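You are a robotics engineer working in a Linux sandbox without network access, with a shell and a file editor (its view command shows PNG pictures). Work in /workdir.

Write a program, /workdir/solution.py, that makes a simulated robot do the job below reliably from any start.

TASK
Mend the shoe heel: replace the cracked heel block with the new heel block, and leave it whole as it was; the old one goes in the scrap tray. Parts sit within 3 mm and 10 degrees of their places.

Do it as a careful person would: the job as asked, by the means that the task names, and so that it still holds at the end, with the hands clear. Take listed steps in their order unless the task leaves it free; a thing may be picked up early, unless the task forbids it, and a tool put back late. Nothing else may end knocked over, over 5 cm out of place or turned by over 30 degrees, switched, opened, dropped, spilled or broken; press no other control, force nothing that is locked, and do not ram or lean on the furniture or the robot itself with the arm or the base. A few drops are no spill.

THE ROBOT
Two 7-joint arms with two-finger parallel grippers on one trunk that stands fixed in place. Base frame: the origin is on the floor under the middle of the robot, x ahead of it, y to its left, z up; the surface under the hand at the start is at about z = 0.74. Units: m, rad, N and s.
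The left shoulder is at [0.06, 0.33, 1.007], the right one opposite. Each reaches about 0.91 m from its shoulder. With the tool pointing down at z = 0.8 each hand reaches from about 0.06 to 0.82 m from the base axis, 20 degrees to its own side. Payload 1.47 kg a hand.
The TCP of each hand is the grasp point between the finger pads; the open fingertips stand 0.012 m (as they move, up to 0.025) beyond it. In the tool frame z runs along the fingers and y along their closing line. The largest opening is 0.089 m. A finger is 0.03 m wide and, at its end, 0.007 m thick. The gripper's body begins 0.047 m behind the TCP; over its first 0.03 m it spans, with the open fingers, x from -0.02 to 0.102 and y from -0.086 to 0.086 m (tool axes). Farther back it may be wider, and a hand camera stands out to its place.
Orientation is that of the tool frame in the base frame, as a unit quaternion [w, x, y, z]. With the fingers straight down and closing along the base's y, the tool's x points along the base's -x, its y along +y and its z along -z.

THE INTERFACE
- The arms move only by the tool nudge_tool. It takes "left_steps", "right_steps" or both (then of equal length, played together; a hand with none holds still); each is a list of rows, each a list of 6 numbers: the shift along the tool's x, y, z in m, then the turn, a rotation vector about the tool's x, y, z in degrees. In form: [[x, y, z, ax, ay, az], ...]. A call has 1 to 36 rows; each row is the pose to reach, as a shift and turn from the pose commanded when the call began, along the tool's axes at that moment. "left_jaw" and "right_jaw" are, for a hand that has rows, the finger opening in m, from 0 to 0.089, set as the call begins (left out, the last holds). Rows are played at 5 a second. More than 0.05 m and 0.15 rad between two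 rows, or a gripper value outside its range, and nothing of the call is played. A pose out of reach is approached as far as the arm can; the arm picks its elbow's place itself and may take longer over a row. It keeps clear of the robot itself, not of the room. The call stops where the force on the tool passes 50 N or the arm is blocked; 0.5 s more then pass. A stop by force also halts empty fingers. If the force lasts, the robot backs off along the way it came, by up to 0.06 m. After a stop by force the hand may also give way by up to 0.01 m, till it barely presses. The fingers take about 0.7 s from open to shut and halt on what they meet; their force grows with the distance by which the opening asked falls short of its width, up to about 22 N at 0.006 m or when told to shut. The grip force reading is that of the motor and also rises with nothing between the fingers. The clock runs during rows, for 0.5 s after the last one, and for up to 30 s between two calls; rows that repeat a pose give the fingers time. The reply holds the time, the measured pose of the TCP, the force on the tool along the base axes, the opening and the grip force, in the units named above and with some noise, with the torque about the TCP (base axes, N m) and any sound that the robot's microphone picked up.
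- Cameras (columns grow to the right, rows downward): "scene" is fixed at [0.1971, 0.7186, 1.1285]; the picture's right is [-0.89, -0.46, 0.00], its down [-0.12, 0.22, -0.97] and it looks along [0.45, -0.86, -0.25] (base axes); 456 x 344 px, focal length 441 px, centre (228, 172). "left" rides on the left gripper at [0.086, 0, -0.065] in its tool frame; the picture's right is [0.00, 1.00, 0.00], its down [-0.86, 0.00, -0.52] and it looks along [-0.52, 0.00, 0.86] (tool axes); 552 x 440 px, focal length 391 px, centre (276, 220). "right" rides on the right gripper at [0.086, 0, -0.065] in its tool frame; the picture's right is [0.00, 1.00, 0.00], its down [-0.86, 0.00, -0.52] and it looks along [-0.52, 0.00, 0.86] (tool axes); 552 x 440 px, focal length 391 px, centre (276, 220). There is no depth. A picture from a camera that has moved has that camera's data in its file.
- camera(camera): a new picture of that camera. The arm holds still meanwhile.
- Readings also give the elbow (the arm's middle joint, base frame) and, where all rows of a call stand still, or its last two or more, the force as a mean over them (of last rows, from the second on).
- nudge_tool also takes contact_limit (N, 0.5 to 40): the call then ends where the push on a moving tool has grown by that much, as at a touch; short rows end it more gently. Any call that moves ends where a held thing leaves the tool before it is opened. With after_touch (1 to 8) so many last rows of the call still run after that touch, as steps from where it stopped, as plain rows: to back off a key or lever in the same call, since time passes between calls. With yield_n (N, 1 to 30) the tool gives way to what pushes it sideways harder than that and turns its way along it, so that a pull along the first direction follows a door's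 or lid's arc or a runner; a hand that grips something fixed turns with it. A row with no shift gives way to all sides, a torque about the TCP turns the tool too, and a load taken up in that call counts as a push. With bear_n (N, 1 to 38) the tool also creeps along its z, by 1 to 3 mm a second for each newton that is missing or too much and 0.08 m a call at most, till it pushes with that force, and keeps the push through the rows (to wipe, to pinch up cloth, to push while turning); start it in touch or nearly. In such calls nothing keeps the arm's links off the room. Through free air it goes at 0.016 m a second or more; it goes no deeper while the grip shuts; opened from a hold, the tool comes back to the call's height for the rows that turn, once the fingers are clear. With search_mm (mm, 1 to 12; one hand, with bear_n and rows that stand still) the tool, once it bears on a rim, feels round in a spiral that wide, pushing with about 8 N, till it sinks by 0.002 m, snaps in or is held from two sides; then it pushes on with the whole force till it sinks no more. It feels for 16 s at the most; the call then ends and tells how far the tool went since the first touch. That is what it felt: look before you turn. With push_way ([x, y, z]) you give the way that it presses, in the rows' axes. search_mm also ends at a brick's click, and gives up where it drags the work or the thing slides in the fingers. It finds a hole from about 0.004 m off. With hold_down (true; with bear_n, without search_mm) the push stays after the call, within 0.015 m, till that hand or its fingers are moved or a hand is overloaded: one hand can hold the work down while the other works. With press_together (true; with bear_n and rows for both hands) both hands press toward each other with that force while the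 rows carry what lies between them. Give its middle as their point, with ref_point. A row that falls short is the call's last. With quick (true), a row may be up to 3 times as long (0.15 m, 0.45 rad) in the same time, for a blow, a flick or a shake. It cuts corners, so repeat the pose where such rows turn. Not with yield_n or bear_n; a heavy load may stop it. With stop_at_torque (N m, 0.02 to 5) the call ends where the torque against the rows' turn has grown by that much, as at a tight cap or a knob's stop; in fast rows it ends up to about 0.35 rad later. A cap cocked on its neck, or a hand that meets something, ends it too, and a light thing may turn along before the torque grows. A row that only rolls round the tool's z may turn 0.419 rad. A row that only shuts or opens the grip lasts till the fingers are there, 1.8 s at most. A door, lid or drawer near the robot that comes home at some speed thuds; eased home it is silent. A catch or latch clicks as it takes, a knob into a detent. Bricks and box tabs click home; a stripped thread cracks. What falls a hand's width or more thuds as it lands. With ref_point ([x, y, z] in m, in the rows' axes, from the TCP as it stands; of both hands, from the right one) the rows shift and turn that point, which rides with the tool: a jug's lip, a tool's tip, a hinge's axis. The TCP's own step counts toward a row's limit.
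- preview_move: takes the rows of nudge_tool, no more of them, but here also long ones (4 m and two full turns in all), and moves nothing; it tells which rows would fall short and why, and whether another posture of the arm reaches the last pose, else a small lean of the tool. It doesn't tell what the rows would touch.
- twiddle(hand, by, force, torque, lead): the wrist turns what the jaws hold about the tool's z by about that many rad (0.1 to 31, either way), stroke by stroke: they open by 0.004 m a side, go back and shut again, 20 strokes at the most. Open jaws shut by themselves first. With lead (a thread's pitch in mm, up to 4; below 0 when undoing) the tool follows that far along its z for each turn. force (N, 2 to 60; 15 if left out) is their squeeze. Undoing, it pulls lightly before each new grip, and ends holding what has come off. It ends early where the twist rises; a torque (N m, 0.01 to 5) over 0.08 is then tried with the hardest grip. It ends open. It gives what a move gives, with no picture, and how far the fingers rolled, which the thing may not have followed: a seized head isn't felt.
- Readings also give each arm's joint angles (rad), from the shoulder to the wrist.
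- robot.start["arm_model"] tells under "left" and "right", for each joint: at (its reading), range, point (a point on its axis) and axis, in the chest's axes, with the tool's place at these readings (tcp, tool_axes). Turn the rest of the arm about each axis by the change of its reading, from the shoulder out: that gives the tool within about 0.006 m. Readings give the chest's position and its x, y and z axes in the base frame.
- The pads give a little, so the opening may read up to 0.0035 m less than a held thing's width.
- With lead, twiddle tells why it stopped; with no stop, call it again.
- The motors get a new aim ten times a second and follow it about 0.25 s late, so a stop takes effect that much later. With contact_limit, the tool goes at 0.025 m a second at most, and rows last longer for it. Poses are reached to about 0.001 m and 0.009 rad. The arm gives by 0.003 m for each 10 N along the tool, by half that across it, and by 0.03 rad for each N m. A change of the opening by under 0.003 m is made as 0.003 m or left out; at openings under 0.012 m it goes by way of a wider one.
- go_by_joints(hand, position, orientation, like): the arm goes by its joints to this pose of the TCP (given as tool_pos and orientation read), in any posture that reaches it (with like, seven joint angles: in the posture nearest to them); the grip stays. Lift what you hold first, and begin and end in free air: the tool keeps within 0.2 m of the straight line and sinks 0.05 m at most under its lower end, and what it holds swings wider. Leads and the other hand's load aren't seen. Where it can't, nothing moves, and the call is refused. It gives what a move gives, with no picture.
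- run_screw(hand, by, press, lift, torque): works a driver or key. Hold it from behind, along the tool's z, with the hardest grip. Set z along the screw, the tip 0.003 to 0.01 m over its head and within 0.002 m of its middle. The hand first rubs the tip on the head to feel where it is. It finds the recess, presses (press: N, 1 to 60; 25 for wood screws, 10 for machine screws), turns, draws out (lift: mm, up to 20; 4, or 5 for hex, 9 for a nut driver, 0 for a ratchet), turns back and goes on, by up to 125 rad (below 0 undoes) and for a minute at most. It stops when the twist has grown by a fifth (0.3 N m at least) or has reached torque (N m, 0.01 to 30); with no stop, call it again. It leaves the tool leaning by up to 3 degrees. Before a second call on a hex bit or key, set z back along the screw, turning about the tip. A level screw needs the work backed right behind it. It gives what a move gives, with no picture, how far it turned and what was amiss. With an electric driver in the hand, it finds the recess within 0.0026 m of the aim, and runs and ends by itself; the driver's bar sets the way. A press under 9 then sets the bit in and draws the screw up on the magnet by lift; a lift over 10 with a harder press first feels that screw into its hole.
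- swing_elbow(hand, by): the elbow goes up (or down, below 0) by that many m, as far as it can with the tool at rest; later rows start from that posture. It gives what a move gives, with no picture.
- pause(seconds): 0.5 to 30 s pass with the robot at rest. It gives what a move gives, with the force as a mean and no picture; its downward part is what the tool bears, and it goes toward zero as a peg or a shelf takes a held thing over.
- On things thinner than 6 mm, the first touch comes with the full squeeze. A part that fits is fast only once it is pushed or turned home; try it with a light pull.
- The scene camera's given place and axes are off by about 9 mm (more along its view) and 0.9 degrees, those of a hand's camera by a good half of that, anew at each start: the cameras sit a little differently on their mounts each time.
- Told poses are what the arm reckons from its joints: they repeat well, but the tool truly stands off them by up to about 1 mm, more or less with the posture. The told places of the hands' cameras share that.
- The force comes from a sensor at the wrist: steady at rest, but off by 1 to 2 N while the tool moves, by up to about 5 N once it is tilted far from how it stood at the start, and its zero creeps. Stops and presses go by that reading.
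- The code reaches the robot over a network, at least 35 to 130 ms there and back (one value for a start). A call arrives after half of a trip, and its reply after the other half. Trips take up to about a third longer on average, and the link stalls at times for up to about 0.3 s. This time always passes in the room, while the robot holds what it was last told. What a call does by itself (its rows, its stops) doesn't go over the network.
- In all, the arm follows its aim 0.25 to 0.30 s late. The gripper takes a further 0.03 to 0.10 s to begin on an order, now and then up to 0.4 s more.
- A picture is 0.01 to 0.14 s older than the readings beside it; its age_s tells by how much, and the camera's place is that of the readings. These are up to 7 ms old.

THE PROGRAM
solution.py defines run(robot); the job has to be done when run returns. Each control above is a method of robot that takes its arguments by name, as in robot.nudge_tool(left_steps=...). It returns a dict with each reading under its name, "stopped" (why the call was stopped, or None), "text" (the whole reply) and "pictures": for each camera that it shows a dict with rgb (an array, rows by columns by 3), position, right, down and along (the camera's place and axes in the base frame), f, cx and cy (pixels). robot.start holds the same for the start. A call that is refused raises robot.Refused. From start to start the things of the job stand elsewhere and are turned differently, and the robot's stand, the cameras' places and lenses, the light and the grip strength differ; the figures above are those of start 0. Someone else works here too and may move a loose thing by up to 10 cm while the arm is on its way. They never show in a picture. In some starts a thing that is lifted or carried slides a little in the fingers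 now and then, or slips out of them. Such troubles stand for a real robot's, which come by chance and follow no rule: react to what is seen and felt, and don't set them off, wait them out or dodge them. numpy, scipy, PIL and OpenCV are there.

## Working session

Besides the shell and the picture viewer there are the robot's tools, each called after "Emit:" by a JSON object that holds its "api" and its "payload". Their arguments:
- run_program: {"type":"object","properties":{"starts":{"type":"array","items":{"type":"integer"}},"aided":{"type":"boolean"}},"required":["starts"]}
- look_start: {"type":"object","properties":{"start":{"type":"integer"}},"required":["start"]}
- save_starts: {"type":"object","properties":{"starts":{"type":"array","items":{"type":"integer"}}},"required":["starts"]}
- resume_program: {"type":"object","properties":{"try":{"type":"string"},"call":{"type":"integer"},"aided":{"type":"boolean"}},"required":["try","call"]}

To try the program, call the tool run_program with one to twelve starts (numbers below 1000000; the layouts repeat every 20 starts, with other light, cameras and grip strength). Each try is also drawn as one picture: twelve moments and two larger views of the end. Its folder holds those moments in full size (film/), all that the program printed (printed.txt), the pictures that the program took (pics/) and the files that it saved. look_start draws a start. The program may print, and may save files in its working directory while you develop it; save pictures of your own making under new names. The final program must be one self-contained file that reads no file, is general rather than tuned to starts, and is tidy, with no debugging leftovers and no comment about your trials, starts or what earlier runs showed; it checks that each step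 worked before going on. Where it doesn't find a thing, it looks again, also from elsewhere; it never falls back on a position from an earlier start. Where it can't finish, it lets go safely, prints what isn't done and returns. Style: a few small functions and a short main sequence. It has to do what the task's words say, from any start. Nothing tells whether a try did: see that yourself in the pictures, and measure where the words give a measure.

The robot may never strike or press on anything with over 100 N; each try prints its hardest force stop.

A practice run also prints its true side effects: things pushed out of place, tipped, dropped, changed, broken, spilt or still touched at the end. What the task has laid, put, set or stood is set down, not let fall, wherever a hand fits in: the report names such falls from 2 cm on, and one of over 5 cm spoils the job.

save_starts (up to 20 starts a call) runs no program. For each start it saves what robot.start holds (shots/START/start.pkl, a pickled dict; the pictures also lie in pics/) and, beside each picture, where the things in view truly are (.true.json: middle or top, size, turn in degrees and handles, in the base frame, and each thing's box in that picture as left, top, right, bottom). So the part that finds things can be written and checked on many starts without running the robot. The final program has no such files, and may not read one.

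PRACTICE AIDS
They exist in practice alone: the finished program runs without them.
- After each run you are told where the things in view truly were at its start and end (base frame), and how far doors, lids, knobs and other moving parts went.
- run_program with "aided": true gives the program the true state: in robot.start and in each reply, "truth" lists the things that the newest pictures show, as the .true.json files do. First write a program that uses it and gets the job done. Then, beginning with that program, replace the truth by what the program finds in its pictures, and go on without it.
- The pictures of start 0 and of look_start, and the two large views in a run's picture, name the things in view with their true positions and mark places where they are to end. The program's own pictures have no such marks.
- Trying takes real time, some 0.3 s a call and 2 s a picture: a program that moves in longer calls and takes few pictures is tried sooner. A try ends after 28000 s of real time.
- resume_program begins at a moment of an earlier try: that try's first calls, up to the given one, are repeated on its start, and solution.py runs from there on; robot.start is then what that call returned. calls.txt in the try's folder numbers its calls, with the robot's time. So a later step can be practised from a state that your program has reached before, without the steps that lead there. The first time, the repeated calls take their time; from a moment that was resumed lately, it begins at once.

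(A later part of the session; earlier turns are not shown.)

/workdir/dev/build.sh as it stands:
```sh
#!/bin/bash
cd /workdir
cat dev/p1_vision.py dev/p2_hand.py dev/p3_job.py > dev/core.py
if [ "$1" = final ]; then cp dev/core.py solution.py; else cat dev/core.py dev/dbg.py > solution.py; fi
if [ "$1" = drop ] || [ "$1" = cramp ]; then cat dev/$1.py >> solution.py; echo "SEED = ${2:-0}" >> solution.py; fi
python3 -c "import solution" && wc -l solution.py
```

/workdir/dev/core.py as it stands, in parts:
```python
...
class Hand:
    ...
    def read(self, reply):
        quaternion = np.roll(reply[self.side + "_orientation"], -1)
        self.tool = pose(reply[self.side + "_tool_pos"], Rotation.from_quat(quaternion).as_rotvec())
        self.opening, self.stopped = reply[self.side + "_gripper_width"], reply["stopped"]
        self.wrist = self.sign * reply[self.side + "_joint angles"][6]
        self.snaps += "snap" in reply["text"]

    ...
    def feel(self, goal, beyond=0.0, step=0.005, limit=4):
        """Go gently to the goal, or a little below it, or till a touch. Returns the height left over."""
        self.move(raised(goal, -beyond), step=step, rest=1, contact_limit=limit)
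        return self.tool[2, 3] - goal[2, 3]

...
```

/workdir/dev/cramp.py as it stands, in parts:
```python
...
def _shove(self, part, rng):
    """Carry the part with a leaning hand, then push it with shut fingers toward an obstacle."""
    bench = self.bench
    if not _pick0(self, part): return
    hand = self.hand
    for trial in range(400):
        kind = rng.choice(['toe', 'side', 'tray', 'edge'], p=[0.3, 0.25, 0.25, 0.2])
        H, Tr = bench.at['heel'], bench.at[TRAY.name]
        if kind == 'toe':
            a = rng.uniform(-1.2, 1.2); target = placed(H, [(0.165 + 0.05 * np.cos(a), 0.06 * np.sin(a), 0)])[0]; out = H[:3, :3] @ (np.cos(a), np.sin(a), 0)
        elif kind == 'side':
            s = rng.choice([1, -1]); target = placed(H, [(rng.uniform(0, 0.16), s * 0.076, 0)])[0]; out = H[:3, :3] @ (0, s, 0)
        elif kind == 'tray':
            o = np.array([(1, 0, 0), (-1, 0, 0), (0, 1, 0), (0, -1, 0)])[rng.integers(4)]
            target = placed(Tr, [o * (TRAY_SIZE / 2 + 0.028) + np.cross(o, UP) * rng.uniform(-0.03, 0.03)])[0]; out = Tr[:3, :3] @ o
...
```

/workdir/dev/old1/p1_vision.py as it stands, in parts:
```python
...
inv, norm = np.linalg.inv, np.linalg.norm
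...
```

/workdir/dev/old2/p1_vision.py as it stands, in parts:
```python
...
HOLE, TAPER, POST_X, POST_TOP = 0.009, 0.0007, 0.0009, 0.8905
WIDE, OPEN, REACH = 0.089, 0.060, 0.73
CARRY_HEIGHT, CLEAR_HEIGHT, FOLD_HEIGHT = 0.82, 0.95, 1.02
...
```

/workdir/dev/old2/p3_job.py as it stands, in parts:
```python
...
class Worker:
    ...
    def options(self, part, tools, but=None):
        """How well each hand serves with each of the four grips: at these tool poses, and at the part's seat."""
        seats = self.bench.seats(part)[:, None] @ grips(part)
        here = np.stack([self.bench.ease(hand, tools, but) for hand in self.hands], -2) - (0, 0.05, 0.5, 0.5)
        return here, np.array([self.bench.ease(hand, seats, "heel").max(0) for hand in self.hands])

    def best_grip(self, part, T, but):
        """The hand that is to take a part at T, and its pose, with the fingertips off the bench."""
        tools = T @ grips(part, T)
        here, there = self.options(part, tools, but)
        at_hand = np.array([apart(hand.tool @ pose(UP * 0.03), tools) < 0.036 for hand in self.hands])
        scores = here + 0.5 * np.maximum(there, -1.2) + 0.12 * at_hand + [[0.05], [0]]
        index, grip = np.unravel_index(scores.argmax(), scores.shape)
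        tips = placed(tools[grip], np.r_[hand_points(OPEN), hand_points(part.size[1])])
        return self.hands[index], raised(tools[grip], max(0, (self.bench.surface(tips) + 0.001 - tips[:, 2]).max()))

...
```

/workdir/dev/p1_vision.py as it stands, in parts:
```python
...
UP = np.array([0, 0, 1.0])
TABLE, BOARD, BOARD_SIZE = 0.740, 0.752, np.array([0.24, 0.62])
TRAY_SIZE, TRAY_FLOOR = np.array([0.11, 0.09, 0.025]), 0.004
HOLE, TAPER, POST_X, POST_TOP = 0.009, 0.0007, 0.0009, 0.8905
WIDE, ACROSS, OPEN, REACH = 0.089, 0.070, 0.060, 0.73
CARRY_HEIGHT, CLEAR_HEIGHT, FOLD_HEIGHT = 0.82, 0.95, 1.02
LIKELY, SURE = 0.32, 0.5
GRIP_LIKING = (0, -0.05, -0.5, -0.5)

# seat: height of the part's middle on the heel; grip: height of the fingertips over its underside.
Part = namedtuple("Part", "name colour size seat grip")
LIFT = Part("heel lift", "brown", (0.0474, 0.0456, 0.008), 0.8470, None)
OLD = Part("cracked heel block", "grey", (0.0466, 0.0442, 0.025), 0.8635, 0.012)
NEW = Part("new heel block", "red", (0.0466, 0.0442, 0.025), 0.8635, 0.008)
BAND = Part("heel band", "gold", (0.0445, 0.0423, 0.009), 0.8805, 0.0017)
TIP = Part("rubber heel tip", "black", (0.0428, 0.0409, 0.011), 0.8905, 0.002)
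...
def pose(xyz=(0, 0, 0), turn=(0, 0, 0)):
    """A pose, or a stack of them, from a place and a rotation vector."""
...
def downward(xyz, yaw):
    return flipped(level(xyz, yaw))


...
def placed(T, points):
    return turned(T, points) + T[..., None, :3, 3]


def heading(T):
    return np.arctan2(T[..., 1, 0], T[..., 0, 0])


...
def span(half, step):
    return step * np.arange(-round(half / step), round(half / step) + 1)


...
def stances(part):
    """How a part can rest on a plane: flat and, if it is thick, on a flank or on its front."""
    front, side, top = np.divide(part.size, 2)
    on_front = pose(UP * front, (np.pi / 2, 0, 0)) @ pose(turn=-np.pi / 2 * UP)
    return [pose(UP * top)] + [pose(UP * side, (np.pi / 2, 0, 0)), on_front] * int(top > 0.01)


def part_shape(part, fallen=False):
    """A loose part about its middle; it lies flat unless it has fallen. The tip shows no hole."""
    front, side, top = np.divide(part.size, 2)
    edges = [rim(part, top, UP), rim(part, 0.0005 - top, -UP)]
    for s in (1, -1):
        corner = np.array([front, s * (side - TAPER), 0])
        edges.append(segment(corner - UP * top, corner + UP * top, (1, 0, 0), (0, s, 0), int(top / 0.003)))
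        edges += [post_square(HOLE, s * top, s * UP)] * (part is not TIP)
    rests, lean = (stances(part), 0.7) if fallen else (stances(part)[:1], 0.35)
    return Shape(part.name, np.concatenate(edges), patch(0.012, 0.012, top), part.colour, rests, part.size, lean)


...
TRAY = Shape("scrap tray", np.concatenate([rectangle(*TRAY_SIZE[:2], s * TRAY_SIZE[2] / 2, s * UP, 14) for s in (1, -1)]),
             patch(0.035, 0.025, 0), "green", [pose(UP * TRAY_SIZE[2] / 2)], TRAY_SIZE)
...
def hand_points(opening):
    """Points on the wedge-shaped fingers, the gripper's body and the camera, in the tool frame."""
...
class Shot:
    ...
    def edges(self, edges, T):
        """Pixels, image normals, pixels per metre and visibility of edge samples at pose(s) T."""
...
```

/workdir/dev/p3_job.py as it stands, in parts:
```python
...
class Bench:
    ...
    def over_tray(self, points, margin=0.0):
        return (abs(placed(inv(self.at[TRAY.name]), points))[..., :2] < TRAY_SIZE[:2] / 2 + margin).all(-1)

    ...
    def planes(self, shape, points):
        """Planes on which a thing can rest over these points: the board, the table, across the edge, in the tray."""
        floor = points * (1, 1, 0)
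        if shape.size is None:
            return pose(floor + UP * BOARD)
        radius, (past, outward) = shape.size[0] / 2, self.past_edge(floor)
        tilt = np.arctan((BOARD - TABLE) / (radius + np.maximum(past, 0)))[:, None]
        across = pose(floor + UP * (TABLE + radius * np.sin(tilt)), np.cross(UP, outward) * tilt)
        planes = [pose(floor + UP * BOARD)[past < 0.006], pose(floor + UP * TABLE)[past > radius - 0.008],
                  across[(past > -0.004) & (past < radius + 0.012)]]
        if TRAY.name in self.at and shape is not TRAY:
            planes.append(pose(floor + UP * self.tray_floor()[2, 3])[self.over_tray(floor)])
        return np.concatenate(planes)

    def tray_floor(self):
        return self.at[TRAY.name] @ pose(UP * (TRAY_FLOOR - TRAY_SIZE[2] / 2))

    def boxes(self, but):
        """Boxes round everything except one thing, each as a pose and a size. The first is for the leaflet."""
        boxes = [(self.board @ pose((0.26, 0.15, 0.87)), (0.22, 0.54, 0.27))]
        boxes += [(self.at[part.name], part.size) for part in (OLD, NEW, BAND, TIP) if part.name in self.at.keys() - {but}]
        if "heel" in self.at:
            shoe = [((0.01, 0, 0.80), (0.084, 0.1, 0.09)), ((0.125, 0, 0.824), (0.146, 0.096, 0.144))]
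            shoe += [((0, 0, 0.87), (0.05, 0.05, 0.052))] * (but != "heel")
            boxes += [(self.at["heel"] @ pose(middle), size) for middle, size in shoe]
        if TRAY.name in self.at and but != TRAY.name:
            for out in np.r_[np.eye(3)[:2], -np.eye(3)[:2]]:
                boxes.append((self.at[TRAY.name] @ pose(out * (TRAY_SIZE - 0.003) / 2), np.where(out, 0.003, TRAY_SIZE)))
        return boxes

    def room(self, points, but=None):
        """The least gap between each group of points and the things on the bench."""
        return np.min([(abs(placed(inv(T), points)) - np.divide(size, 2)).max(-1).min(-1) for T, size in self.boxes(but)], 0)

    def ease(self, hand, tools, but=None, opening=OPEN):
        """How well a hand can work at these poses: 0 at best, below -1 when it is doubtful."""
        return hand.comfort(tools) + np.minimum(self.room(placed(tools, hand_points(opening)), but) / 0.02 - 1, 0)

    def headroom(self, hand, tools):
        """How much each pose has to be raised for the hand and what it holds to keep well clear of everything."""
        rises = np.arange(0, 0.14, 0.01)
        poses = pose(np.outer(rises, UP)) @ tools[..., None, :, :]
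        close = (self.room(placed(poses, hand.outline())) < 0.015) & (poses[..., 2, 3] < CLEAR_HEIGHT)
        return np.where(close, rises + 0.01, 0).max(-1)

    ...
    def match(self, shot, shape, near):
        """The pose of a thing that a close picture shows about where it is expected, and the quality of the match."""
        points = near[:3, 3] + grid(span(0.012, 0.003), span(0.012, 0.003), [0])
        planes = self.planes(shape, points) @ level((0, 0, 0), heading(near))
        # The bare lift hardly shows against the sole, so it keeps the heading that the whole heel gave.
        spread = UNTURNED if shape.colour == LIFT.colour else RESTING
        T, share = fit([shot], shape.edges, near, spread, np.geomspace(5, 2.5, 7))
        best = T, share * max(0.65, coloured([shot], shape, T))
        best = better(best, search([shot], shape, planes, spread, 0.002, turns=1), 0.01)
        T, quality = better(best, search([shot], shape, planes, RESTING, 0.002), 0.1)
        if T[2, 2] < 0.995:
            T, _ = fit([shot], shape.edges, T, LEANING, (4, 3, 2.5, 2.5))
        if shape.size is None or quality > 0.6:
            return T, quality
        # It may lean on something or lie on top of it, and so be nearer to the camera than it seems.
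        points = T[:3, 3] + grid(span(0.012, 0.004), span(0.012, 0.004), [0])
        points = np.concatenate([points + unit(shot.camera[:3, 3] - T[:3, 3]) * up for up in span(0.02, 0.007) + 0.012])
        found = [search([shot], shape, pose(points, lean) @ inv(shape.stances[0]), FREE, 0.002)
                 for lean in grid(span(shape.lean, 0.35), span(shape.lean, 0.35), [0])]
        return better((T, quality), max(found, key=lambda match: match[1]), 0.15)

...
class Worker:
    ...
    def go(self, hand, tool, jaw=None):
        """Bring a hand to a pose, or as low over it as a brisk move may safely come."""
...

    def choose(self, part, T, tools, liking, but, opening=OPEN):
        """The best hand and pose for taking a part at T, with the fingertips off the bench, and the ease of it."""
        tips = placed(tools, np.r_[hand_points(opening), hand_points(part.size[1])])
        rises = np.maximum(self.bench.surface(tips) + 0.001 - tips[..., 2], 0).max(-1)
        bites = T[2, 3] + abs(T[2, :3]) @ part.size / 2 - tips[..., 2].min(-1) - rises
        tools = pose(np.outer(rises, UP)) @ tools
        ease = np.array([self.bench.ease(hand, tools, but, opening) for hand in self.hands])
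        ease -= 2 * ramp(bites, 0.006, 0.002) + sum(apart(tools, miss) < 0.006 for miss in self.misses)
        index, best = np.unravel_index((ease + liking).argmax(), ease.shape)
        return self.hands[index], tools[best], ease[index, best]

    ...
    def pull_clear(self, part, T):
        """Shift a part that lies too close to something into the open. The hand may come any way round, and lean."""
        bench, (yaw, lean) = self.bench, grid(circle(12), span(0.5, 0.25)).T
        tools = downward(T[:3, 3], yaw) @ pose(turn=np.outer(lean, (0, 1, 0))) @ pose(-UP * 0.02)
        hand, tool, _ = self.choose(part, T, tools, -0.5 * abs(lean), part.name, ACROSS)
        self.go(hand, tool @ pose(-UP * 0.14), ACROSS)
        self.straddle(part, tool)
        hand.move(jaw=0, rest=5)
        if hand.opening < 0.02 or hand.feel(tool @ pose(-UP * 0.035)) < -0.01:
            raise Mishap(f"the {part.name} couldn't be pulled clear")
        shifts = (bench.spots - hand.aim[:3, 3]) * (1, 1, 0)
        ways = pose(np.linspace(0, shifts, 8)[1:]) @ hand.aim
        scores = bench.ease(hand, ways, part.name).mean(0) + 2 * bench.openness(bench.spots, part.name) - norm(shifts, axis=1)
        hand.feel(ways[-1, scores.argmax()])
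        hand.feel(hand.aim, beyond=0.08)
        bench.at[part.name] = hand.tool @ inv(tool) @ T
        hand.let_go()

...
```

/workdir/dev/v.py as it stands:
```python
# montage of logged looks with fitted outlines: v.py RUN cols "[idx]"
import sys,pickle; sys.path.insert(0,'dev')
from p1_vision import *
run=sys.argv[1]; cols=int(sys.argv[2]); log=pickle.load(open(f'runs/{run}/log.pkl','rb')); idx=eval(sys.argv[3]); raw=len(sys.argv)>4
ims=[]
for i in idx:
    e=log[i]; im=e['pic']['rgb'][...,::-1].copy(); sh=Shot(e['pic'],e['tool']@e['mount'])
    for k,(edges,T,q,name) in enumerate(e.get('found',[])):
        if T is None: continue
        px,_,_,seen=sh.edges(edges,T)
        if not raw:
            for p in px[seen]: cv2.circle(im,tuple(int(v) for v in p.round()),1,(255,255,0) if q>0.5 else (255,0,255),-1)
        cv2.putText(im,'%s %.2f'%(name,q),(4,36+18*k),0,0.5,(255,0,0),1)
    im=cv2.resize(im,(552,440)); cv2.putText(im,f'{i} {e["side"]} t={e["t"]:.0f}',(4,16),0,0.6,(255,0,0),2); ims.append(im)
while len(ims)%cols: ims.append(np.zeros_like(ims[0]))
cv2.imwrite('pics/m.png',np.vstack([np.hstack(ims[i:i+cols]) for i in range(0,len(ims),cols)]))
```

View /workdir/pics/m.png

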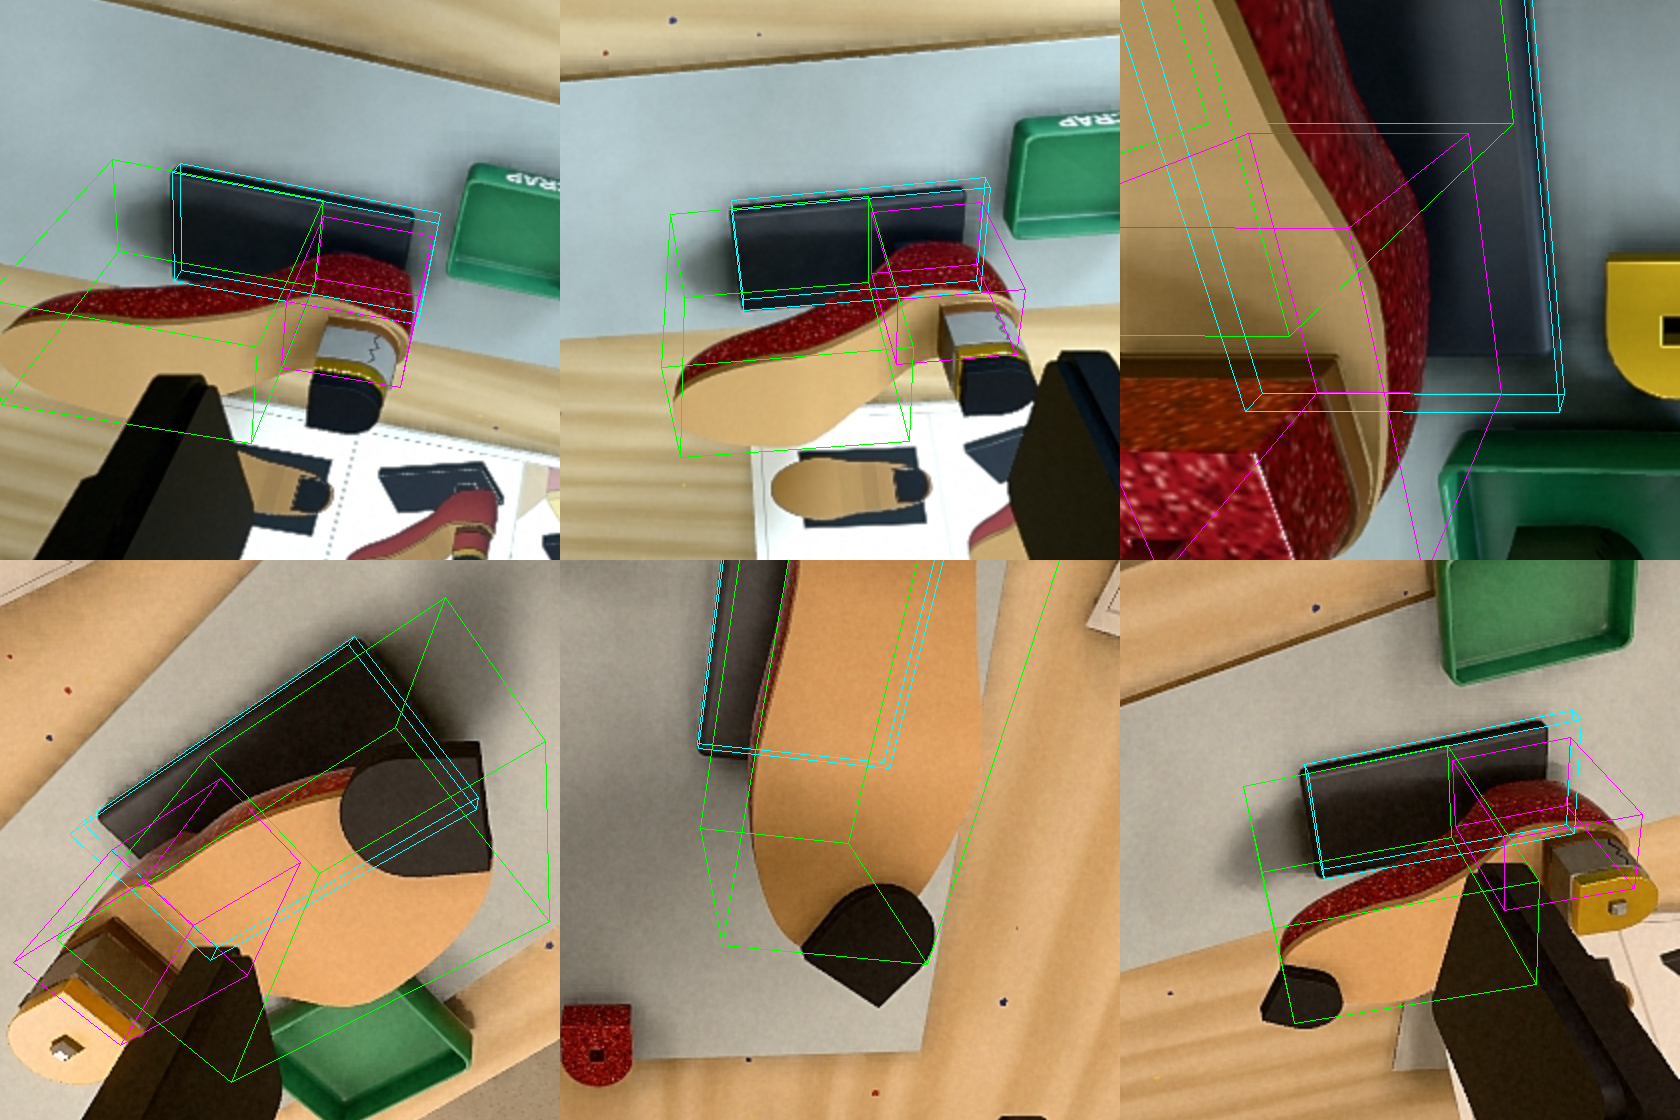

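```bash
cd /workdir && python3 - <<'EOF'
p='dev/p3_job.py'; s=open(p).read()
old=s[s.index("    def boxes(self, but):"):s.index("    def ease(self, hand, tools")]
new='''    def room(self, points, but=None):
        """The least gap between each group of points and the things on the bench, but for one."""
        boxes = [(self.board @ pose(LEAFLET[0]), LEAFLET[1])]
        boxes += [(self.at[part.name], part.size) for part in (OLD, NEW, BAND, TIP) if part.name in self.at.keys() - {but}]
        if "heel" in self.at:
            boxes += [(self.at["heel"] @ pose(middle), size) for middle, size in SHOE + [HEEL] * (but != "heel")]
        gaps = [(abs(placed(inv(T), points)) - np.divide(size, 2)).max(-1) for T, size in boxes]
        if TRAY.name in self.at.keys() - {but}:
            past = abs(placed(inv(self.at[TRAY.name]), points)) - TRAY_SIZE / 2
            outside, within = past[..., :2].max(-1), self.over_tray(points.mean(-2, keepdims=True))
            gaps.append(np.maximum(np.where(within, -outside - 0.003, outside), past[..., 2]))
        return np.min(gaps, (0, -1))

'''
s=s.replace(old,new)
s=s.replace('''        """Planes on which a thing can rest over these points: the board, the table, across the edge, in the tray."""''',
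'''        """Planes on which a thing can rest over these points: board, table, across the edge, the tray, the sole."""''')
s=s.replace('''self.tray_floor()[2, 3])[self.over_tray(floor)])
''','''self.tray_floor()[2, 3])[self.over_tray(floor)])
        if shape.lean == STEEP:
            planes.append(pose(floor + UP * SOLE)[norm(placed(inv(self.at["heel"]), floor) - (0.16, 0, 0), axis=1) < 0.04])
''')
s=s.replace("def choose(self, part, T, tools, liking, but, opening=OPEN):","def choose(self, part, T, tools, liking, but):")
s=s.replace("np.r_[hand_points(opening), hand_points(part.size[1])]","np.r_[hand_points(OPEN), hand_points(part.size[1])]")
s=s.replace("self.bench.ease(hand, tools, but, opening) for hand","self.bench.ease(hand, tools, but) for hand")
s=s.replace('''        tools = downward(T[:3, 3], yaw) @ pose(turn=np.outer(lean, (0, 1, 0))) @ pose(-UP * 0.02)
        hand, tool, _ = self.choose(part, T, tools, -0.5 * abs(lean), part.name, ACROSS)
        self.go(hand, tool @ pose(-UP * 0.14), ACROSS)
''','''        tools = downward(T[:3, 3], heading(T) + yaw) @ pose(turn=np.outer(lean, (0, 1, 0))) @ pose(-UP * 0.02)
        across = placed(inv(tools) @ T, part_shape(part).edges[:, 0])[..., 1]
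        tools = tools @ pose(np.outer(across.min(1) + across.max(1), (0, 0.5, 0)))
        hand, tool, _ = self.choose(part, T, tools, -0.5 * abs(lean), part.name)
        self.go(hand, tool @ pose(-UP * 0.14), OPEN)
''')
s=s.replace("hand.feel(hand.aim, beyond=0.08)","hand.feel(hand.aim, beyond=hand.aim[2, 3] - TABLE)")
open(p,'w').write(s)
p='dev/p1_vision.py'; s=open(p).read()
s=s.replace("WIDE, ACROSS, OPEN, REACH = 0.089, 0.070, 0.060, 0.73","WIDE, OPEN, REACH = 0.089, 0.060, 0.73")
s=s.replace("HOLE, TAPER, POST_X, POST_TOP = 0.009, 0.0007, 0.0009, 0.8905\n","HOLE, TAPER, POST_X, POST_TOP, SOLE = 0.009, 0.0007, 0.0009, 0.8905, 0.893\n")
s=s.replace("LIKELY, SURE = 0.32, 0.5\n","LIKELY, SURE = 0.32, 0.5\nSLIGHT, STEEP = 0.35, 0.7\n")
s=s.replace("(stances(part), 0.7) if fallen else (stances(part)[:1], 0.35)","(stances(part), STEEP) if fallen else (stances(part)[:1], SLIGHT)")
s=s.replace('''
# seat: height''','''
# Boxes to keep clear of, as middle and size: the leaflet from the board, the rest from the floor under the heel.
LEAFLET = (0.26, 0.15, 0.87), (0.22, 0.54, 0.27)
SHOE = [((0.07, 0, 0.752), (0.174, 0.098, 0.024)), ((0.01, 0, 0.80), (0.08, 0.06, 0.09)),
        ((0.125, 0, 0.824), (0.146, 0.084, 0.144))]
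HEEL = (0, 0, 0.87), (0.05, 0.05, 0.052)

# seat: height''')
open(p,'w').write(s)
p='dev/p3_job.py'; s=open(p).read()
s=s.replace("span(shape.lean, 0.35), span(shape.lean, 0.35)","span(shape.lean, SLIGHT), span(shape.lean, SLIGHT)")
open(p,'w').write(s)
EOF
awk '/DROP rubber/{f=1} f' runs/022_start62/log.txt | grep -vE "^ *[0-9.]+ c[0-9]+ +(l|r|J) " | cut -c1-180 | head -44; python3 dev/v.py 022_start62 3 "[6,7,8,9,10,11]"
```

```text
  34.1 c22  DROP rubber heel tip
  38.3 c24  PRINT Trying again: the rubber heel tip slipped out of the fingers.
  38.3 c24  >> recover rubber heel tip
  41.6 c26  >> pick rubber heel tip
  43.4 c27  LOOK #6 left (0.6499 0.1576 0.8472) y-75.2 t0.3
  43.4 c28    match rubber heel tip black 6 q 0.02 moved 2.4 (0.6470 0.1595 0.7575) y-74.4 t0.0 ERR 20.0 46.5 -17.5 yaw -154.4 (true tilt 103) 0.5s
  43.4 c28    search rubber heel tip black [6] 17913 24  q 0.21 (0.6192 0.1191 0.7575) y-106.7 t0.0 ERR -7.8 6.1 -17.5 yaw 173.3 (true tilt 103) 0.1s
  46.1 c29  LOOK #7 left (0.6369 0.1632 1.0302) y-75.2 t0.3
  46.1 c30    search rubber heel tip black [7] 17913 24  q 0.46 (0.6127 0.1028 0.7575) y-13.4 t0.0 ERR -14.3 -10.2 -17.5 yaw -93.4 (true tilt 103) 0.1s
  51.8 c31  LOOK #8 left (0.6123 0.1025 0.9378) y76.6 t0.2
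  51.8 c32    match rubber heel tip black 8 q 0.18 moved 2.0 (0.6137 0.1011 0.7575) y-7.9 t0.0 ERR -13.3 -11.9 -17.5 yaw -87.9 (true tilt 103) 2.1s
  59.8 c33  LOOK #9 left (0.5497 0.1500 1.1000) y-89.9 t0.2
  59.8 c34    search rubber heel tip black [9] 17885 24  q 0.30 (0.3798 0.0955 0.7455) y144.7 t0.0 ERR -247.2 -17.5 -29.5 yaw 64.7 (true tilt 103) 0.1s
  66.2 c35  LOOK #10 left (0.5199 0.1500 1.0995) y89.8 t0.2
  66.2 c36    search rubber heel tip black [10] 17885 24  q 0.35 (0.3817 0.1992 0.7455) y-0.7 t0.0 ERR -245.3 86.2 -29.5 yaw -80.7 (true tilt 103) 0.1s
  71.2 c37  LOOK #11 left (0.3838 0.1995 0.8259) y-0.6 t0.2
  71.2 c38    match rubber heel tip black 11 q 0.47 moved 30.6 (0.3745 0.1802 0.7329) y0.1 t23.2 ERR -252.5 67.2 -42.1 yaw -79.9 (true tilt 103) 2.4s
  79.8 c40  LOOK #12 left (0.3305 0.2002 1.1503) y-160.0 t0.3
  79.8 c41    search rubber heel tip black [12] 17850 24  q 0.46 (0.6342 0.1116 0.7575) y88.3 t0.0 ERR 7.2 -1.4 -17.5 yaw 8.3 (true tilt 103) 0.1s
  88.7 c43  LOOK #13 left (0.6329 0.1135 0.9357) y88.4 t0.3
  88.7 c44    match rubber heel tip black 13 q 0.32 moved 29.0 (0.6338 0.1153 0.7796) y137.7 t62.4 ERR 6.8 2.3 4.6 yaw 57.7 (true tilt 103) 2.3s
 101.2 c47  LOOK #14 right (0.5513 -0.1506 1.0994) y89.8 t0.3
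 101.2 c48    search rubber heel tip black [14] 17826 24  q 0.40 (0.3823 -0.0923 0.7455) y-141.4 t0.0 ERR -244.7 -205.3 -29.5 yaw 138.6 (true tilt 103) 0.1s
 110.1 c51  LOOK #15 left (0.3794 -0.0938 0.8259) y-141.6 t0.2
 110.1 c52    match rubber heel tip black 15 q 0.07 moved 2.1 (0.3839 -0.0933 0.7455) y-145.7 t0.0 ERR -243.1 -206.3 -29.5 yaw 134.3 (true tilt 103) 0.0s
 119.9 c55  LOOK #16 right (0.5200 -0.1497 1.0993) y-89.8 t0.1
 119.9 c56    search rubber heel tip black [16] 17794 24  q 0.39 (0.6148 0.1433 0.7575) y-74.0 t0.0 ERR -12.2 30.3 -17.5 yaw -154.0 (true tilt 103) 0.1s
 132.7 c59  LOOK #17 left (0.6166 0.1425 0.8466) y106.1 t0.3
 132.7 c60    match rubber heel tip black 17 q 0.21 moved 59.8 (0.6093 0.1406 0.7872) y13.2 t47.2 ERR -17.7 27.6 12.2 yaw -66.8 (true tilt 103) 1.0s
 141.8 c62  LOOK #18 left (0.3501 -0.0002 1.1500) y-179.8 t0.3
 141.8 c63    search rubber heel tip black [18] 17740 24  q 0.37 (0.5695 0.0542 0.7575) y-55.5 t0.0 ERR -57.5 -58.8 -17.5 yaw -135.5 (true tilt 103) 0.1s
 150.7 c66  LOOK #19 right (0.5686 0.0534 0.9375) y124.5 t0.3
 150.7 c67    match rubber heel tip black 19 q 0.55 moved 37.2 (0.5753 0.0580 0.7568) y-165.0 t5.3 ERR -51.7 -55.0 -18.2 yaw 115.0 (true tilt 103) 2.4s
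 161.5 c70  LOOK #20 left (0.5656 0.0599 0.9383) y14.9 t5.1
 161.5 c71    match rubber heel tip black 20 q 0.06 moved 3.4 (0.5762 0.0555 0.7568) y-163.3 t5.3 ERR -50.8 -57.5 -18.2 yaw 116.7 (true tilt 103) 0.0s
 170.0 c75  LOOK #21 right (0.3303 -0.1994 1.1499) y160.2 t0.3
 170.0 c76    search rubber heel tip black [21] 17727 24  q 0.49 (0.3743 -0.4124 0.7455) y-156.2 t0.0 ERR -252.7 -525.4 -29.5 yaw 123.8 (true tilt 103) 0.1s
 177.2 c78  LOOK #22 right (0.3722 -0.4132 0.8257) y23.7 t0.3
 177.2 c79    match rubber heel tip black 22 q 0.00 moved 4.0 (0.3745 -0.4146 0.7455) y-152.2 t0.0 ERR -252.5 -527.6 -29.5 yaw 127.8 (true tilt 103) 0.0s
 177.2 c79  PRINT Stopped: the rubber heel tip isn't to be seen. Not done: taking off the tip, taking off the band, scrapping the cracked block, fitting the new block, putting back
```

View /workdir/pics/m.png

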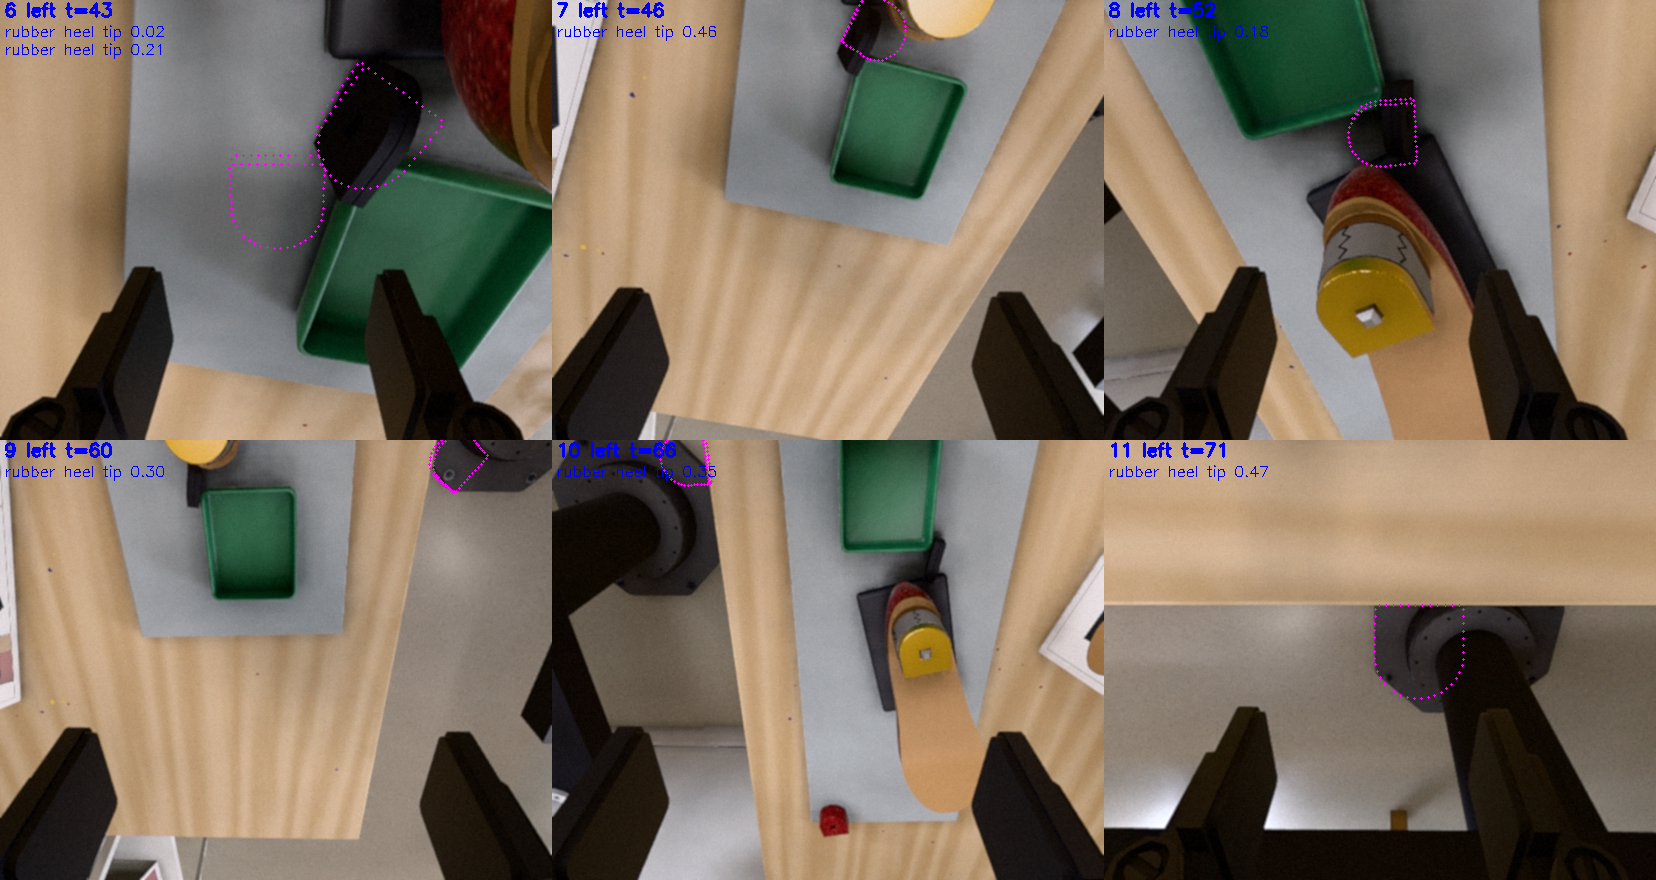

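```bash
cd /workdir && sed -i 's/p=\[0.3, 0.25, 0.25, 0.2\]/p=[0.35, 0.25, 0.39, 0.01]/' dev/cramp.py && dev/build.sh cramp 1
```

```text
1191 solution.py
```

Emit:
{"api": "run_program", "payload": {"starts": [63,64,65,66,67,68,69,77], "aided": true}}

```text
start 63: the program ran to its end; ended at 375 s after 206 calls; force stops 0; side effects: none; picture: runs/023_start63/film.png
truly, at the start (base frame, m): upturned shoe middle [0.63, 0.02, 0.823], turned -89.0 degrees; heel lift middle [0.63, 0.104, 0.847], turned -89.0 degrees; new heel block middle [0.63, -0.324, 0.752], turned -52.0 degrees; heel band middle [0.63, 0.104, 0.88], turned -89.0 degrees; rubber heel tip middle [0.63, 0.104, 0.891], turned -89.0 degrees; cracked heel block middle [0.63, 0.104, 0.863], turned -89.0 degrees; scrap tray top [0.61, 0.214, 0.756], turned -91.0 degrees; scrap tray middle [0.61, 0.214, 0.764], turned -91.0 degrees
truly, at the end (base frame, m): upturned shoe middle [0.63, 0.02, 0.823], turned -89.0 degrees; heel lift middle [0.629, 0.104, 0.847], turned -89.0 degrees; new heel block middle [0.63, 0.104, 0.863], turned -90.0 degrees; heel band middle [0.63, 0.104, 0.88], turned -90.0 degrees; rubber heel tip middle [0.63, 0.104, 0.891], turned -90.0 degrees; cracked heel block middle [0.61, 0.214, 0.768], turned 0.0 degrees; scrap tray top [0.61, 0.214, 0.756], turned -91.0 degrees
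CRAMP new heel block toe [ 0.646 -0.11 ]
150 Trying again: the fingers didn't get down round the new heel block.
no cramp spot
CRAMP rubber heel tip edge [0.575 0.354]
366 The heel is mended.
t=375 calls=206 pics=53 elbows 0.46 0.38

start 64: the program ran to its end; ended at 373 s after 195 calls; force stops 0; side effects: none; picture: runs/023_start64/film.png
truly, at the start (base frame, m): upturned shoe middle [0.685, 0.125, 0.823], turned -56.0 degrees; heel lift middle [0.638, 0.195, 0.847], turned -56.0 degrees; new heel block middle [0.681, -0.232, 0.752], turned 95.0 degrees; heel band middle [0.638, 0.195, 0.88], turned -56.0 degrees; rubber heel tip middle [0.638, 0.195, 0.891], turned -56.0 degrees; cracked heel block middle [0.638, 0.195, 0.863], turned -56.0 degrees; scrap tray top [0.673, 0.357, 0.756], turned -92.0 degrees
truly, at the end (base frame, m): upturned shoe middle [0.685, 0.125, 0.823], turned -56.0 degrees; heel lift middle [0.638, 0.195, 0.847], turned -56.0 degrees; new heel block middle [0.638, 0.195, 0.863], turned -56.0 degrees; heel band middle [0.638, 0.195, 0.88], turned -56.0 degrees; rubber heel tip middle [0.638, 0.195, 0.891], turned -56.0 degrees; cracked heel block middle [0.674, 0.356, 0.768], turned -2.0 degrees; scrap tray top [0.673, 0.357, 0.756], turned -92.0 degrees
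CRAMP new heel block edge [ 0.671 -0.179]
CRAMP heel band edge [0.622 0.499]
CRAMP rubber heel tip edge [0.668 0.497]
367 The heel is mended.
t=373 calls=195 pics=50 elbows 0.51 0.32

start 65: the program ran to its end; ended at 354 s after 195 calls; force stops 0; side effects: none; picture: runs/023_start65/film.png
truly, at the start (base frame, m): upturned shoe middle [0.498, 0.045, 0.823], turned -115.0 degrees; heel lift middle [0.533, 0.122, 0.847], turned -115.0 degrees; new heel block middle [0.411, -0.258, 0.761], turned -83.0 degrees; heel band middle [0.533, 0.122, 0.88], turned -115.0 degrees; rubber heel tip middle [0.533, 0.122, 0.891], turned -115.0 degrees; cracked heel block middle [0.533, 0.122, 0.863], turned -115.0 degrees; scrap tray top [0.457, 0.265, 0.756], turned -89.0 degrees; scrap tray middle [0.457, 0.265, 0.764], turned -89.0 degrees; heel work board middle [0.482, 0.065, 0.746], turned -89.0 degrees; heel leaflet middle [0.745, 0.228, 0.873], turned -86.0 degrees
truly, at the end (base frame, m): upturned shoe middle [0.498, 0.045, 0.823], turned -115.0 degrees; heel lift middle [0.533, 0.122, 0.847], turned -115.0 degrees; new heel block middle [0.533, 0.121, 0.863], turned -115.0 degrees; heel band middle [0.533, 0.121, 0.88], turned -115.0 degrees; rubber heel tip middle [0.533, 0.121, 0.891], turned -115.0 degrees; cracked heel block middle [0.456, 0.265, 0.768], turned 2.0 degrees; scrap tray top [0.457, 0.265, 0.756], turned -89.0 degrees; scrap tray middle [0.457, 0.265, 0.764], turned -89.0 degrees
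CRAMP new heel block side [0.452 0.131]
CRAMP heel band toe [ 0.438 -0.074]
CRAMP rubber heel tip edge [0.439 0.404]
348 The heel is mended.
t=354 calls=195 pics=51 elbows 0.43 0.35

start 66: the program ran to its end; ended at 317 s after 188 calls; force stops 0; side effects: none; picture: runs/023_start66/film.png
truly, at the start (base frame, m): upturned shoe middle [0.64, 0.03, 0.823], turned -85.0 degrees; heel lift middle [0.632, 0.114, 0.847], turned -85.0 degrees; new heel block middle [0.611, -0.28, 0.759], turned 48.0 degrees; heel band middle [0.632, 0.114, 0.88], turned -85.0 degrees; rubber heel tip middle [0.632, 0.114, 0.891], turned -85.0 degrees; cracked heel block middle [0.632, 0.114, 0.863], turned -85.0 degrees; scrap tray top [0.653, 0.251, 0.756], turned -88.0 degrees
truly, at the end (base frame, m): upturned shoe middle [0.64, 0.03, 0.823], turned -85.0 degrees; heel lift middle [0.633, 0.114, 0.847], turned -85.0 degrees; new heel block middle [0.633, 0.114, 0.863], turned -85.0 degrees; heel band middle [0.633, 0.114, 0.88], turned -85.0 degrees; rubber heel tip middle [0.633, 0.114, 0.891], turned -85.0 degrees; cracked heel block middle [0.656, 0.251, 0.768], turned 3.0 degrees; scrap tray top [0.653, 0.251, 0.756], turned -88.0 degrees
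CRAMP new heel block toe [ 0.646 -0.101]
no cramp spot
no cramp spot
311 The heel is mended.
t=317 calls=188 pics=50 elbows 0.46 0.38

start 67: the program ran to its end; ended at 365 s after 199 calls; force stops 0; side effects: none; picture: runs/023_start67/film.png
truly, at the start (base frame, m): upturned shoe middle [0.449, -0.052, 0.823], turned -115.0 degrees; heel lift middle [0.485, 0.024, 0.847], turned -115.0 degrees; new heel block middle [0.488, -0.302, 0.764], turned 131.0 degrees; heel band middle [0.485, 0.024, 0.88], turned -115.0 degrees; rubber heel tip middle [0.485, 0.024, 0.891], turned -115.0 degrees; cracked heel block middle [0.485, 0.024, 0.863], turned -115.0 degrees; scrap tray top [0.438, 0.191, 0.756], turned -86.0 degrees; scrap tray middle [0.438, 0.191, 0.764], turned -86.0 degrees; heel work board middle [0.472, -0.007, 0.746], turned -86.0 degrees; heel leaflet middle [0.78, 0.116, 0.873], turned -92.0 degrees
truly, at the end (base frame, m): upturned shoe middle [0.449, -0.052, 0.823], turned -115.0 degrees; heel lift middle [0.486, 0.024, 0.847], turned -115.0 degrees; new heel block middle [0.486, 0.024, 0.863], turned -115.0 degrees; heel band middle [0.486, 0.024, 0.88], turned -115.0 degrees; rubber heel tip middle [0.486, 0.024, 0.891], turned -115.0 degrees; cracked heel block middle [0.439, 0.19, 0.768], turned 4.0 degrees; scrap tray top [0.438, 0.191, 0.756], turned -86.0 degrees
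CRAMP new heel block toe [ 0.446 -0.173]
234 Trying again: the heel band slipped out of the fingers.
252 Trying again: the heel band slipped out of the fingers.
CRAMP rubber heel tip edge [0.457 0.332]
359 The heel is mended.
t=365 calls=199 pics=50 elbows 0.37 0.42

start 68: the program ran to its end; ended at 420 s after 217 calls; force stops 0; side effects: none; picture: runs/023_start68/film.png
truly, at the start (base frame, m): upturned shoe middle [0.568, -0.005, 0.823], turned -73.0 degrees; heel lift middle [0.543, 0.075, 0.847], turned -73.0 degrees; new heel block middle [0.558, -0.171, 0.764], turned -109.0 degrees; heel band middle [0.543, 0.075, 0.88], turned -73.0 degrees; rubber heel tip middle [0.543, 0.075, 0.891], turned -73.0 degrees; cracked heel block middle [0.543, 0.075, 0.863], turned -73.0 degrees; scrap tray top [0.523, 0.295, 0.756], turned -88.0 degrees; scrap tray middle [0.523, 0.295, 0.764], turned -88.0 degrees; heel work board middle [0.548, 0.095, 0.746], turned -88.0 degrees
truly, at the end (base frame, m): upturned shoe middle [0.568, -0.006, 0.823], turned -73.0 degrees; heel lift middle [0.544, 0.076, 0.847], turned -73.0 degrees; new heel block middle [0.543, 0.075, 0.863], turned -73.0 degrees; heel band middle [0.543, 0.075, 0.88], turned -72.0 degrees; rubber heel tip middle [0.544, 0.075, 0.891], turned -72.0 degrees; cracked heel block middle [0.524, 0.294, 0.768], turned 1.0 degrees; scrap tray top [0.523, 0.295, 0.756], turned -88.0 degrees
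65 Trying again: the heel band slipped out of the fingers.
CRAMP heel band side [ 0.515 -0.095]
CRAMP new heel block edge [ 0.501 -0.245]
CRAMP rubber heel tip side [ 0.519 -0.097]
414 The heel is mended.
t=420 calls=217 pics=54 elbows 0.38 0.49

start 69: the program ran to its end; ended at 346 s after 190 calls; force stops 0; side effects: none; picture: runs/023_start69/film.png
truly, at the start (base frame, m): upturned shoe middle [0.551, -0.086, 0.823], turned -77.0 degrees; heel lift middle [0.532, -0.004, 0.847], turned -77.0 degrees; new heel block middle [0.447, -0.366, 0.761], turned -130.0 degrees; heel band middle [0.532, -0.004, 0.88], turned -77.0 degrees; rubber heel tip middle [0.532, -0.004, 0.891], turned -77.0 degrees; cracked heel block middle [0.532, -0.004, 0.863], turned -77.0 degrees; scrap tray top [0.535, 0.158, 0.756], turned -90.0 degrees; heel work board middle [0.553, -0.042, 0.746], turned -90.0 degrees; scrap tray middle [0.535, 0.158, 0.764], turned -90.0 degrees
truly, at the end (base frame, m): upturned shoe middle [0.551, -0.086, 0.823], turned -77.0 degrees; heel lift middle [0.532, -0.004, 0.847], turned -77.0 degrees; new heel block middle [0.532, -0.003, 0.863], turned -78.0 degrees; heel band middle [0.533, -0.004, 0.88], turned -78.0 degrees; rubber heel tip middle [0.532, -0.004, 0.891], turned -77.0 degrees; cracked heel block middle [0.533, 0.158, 0.768], turned 0.0 degrees; scrap tray top [0.535, 0.158, 0.756], turned -90.0 degrees
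CRAMP new heel block edge [ 0.522 -0.38 ]
191 Trying again: the new heel block didn't slide onto the post.
no cramp spot
no cramp spot
338 The heel is mended.
t=346 calls=190 pics=50 elbows 0.37 0.38

start 77: the program ran to its end; ended at 364 s after 188 calls; force stops 0; side effects: none; picture: runs/023_start77/film.png
truly, at the start (base frame, m): upturned shoe middle [0.632, -0.099, 0.823], turned -96.0 degrees; heel lift middle [0.641, -0.015, 0.847], turned -96.0 degrees; new heel block middle [0.517, -0.344, 0.764], turned 90.0 degrees; heel band middle [0.641, -0.015, 0.88], turned -96.0 degrees; rubber heel tip middle [0.641, -0.015, 0.891], turned -96.0 degrees; cracked heel block middle [0.641, -0.015, 0.863], turned -96.0 degrees; scrap tray top [0.494, 0.001, 0.756], turned -95.0 degrees; scrap tray middle [0.494, 0.001, 0.764], turned -95.0 degrees; heel work board middle [0.6, -0.053, 0.746], turned -88.0 degrees
truly, at the end (base frame, m): upturned shoe middle [0.632, -0.099, 0.823], turned -96.0 degrees; heel lift middle [0.641, -0.015, 0.847], turned -96.0 degrees; new heel block middle [0.642, -0.014, 0.863], turned -96.0 degrees; heel band middle [0.641, -0.014, 0.88], turned -95.0 degrees; rubber heel tip middle [0.641, -0.015, 0.891], turned -95.0 degrees; cracked heel block middle [0.494, 0.002, 0.768], turned 176.0 degrees; scrap tray top [0.494, 0.001, 0.756], turned -95.0 degrees
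CRAMP new heel block edge [ 0.535 -0.392]
CRAMP heel band edge [ 0.648 -0.389]
CRAMP rubber heel tip toe [ 0.644 -0.227]
357 The heel is mended.
t=364 calls=188 pics=47 elbows 0.31 0.42
```

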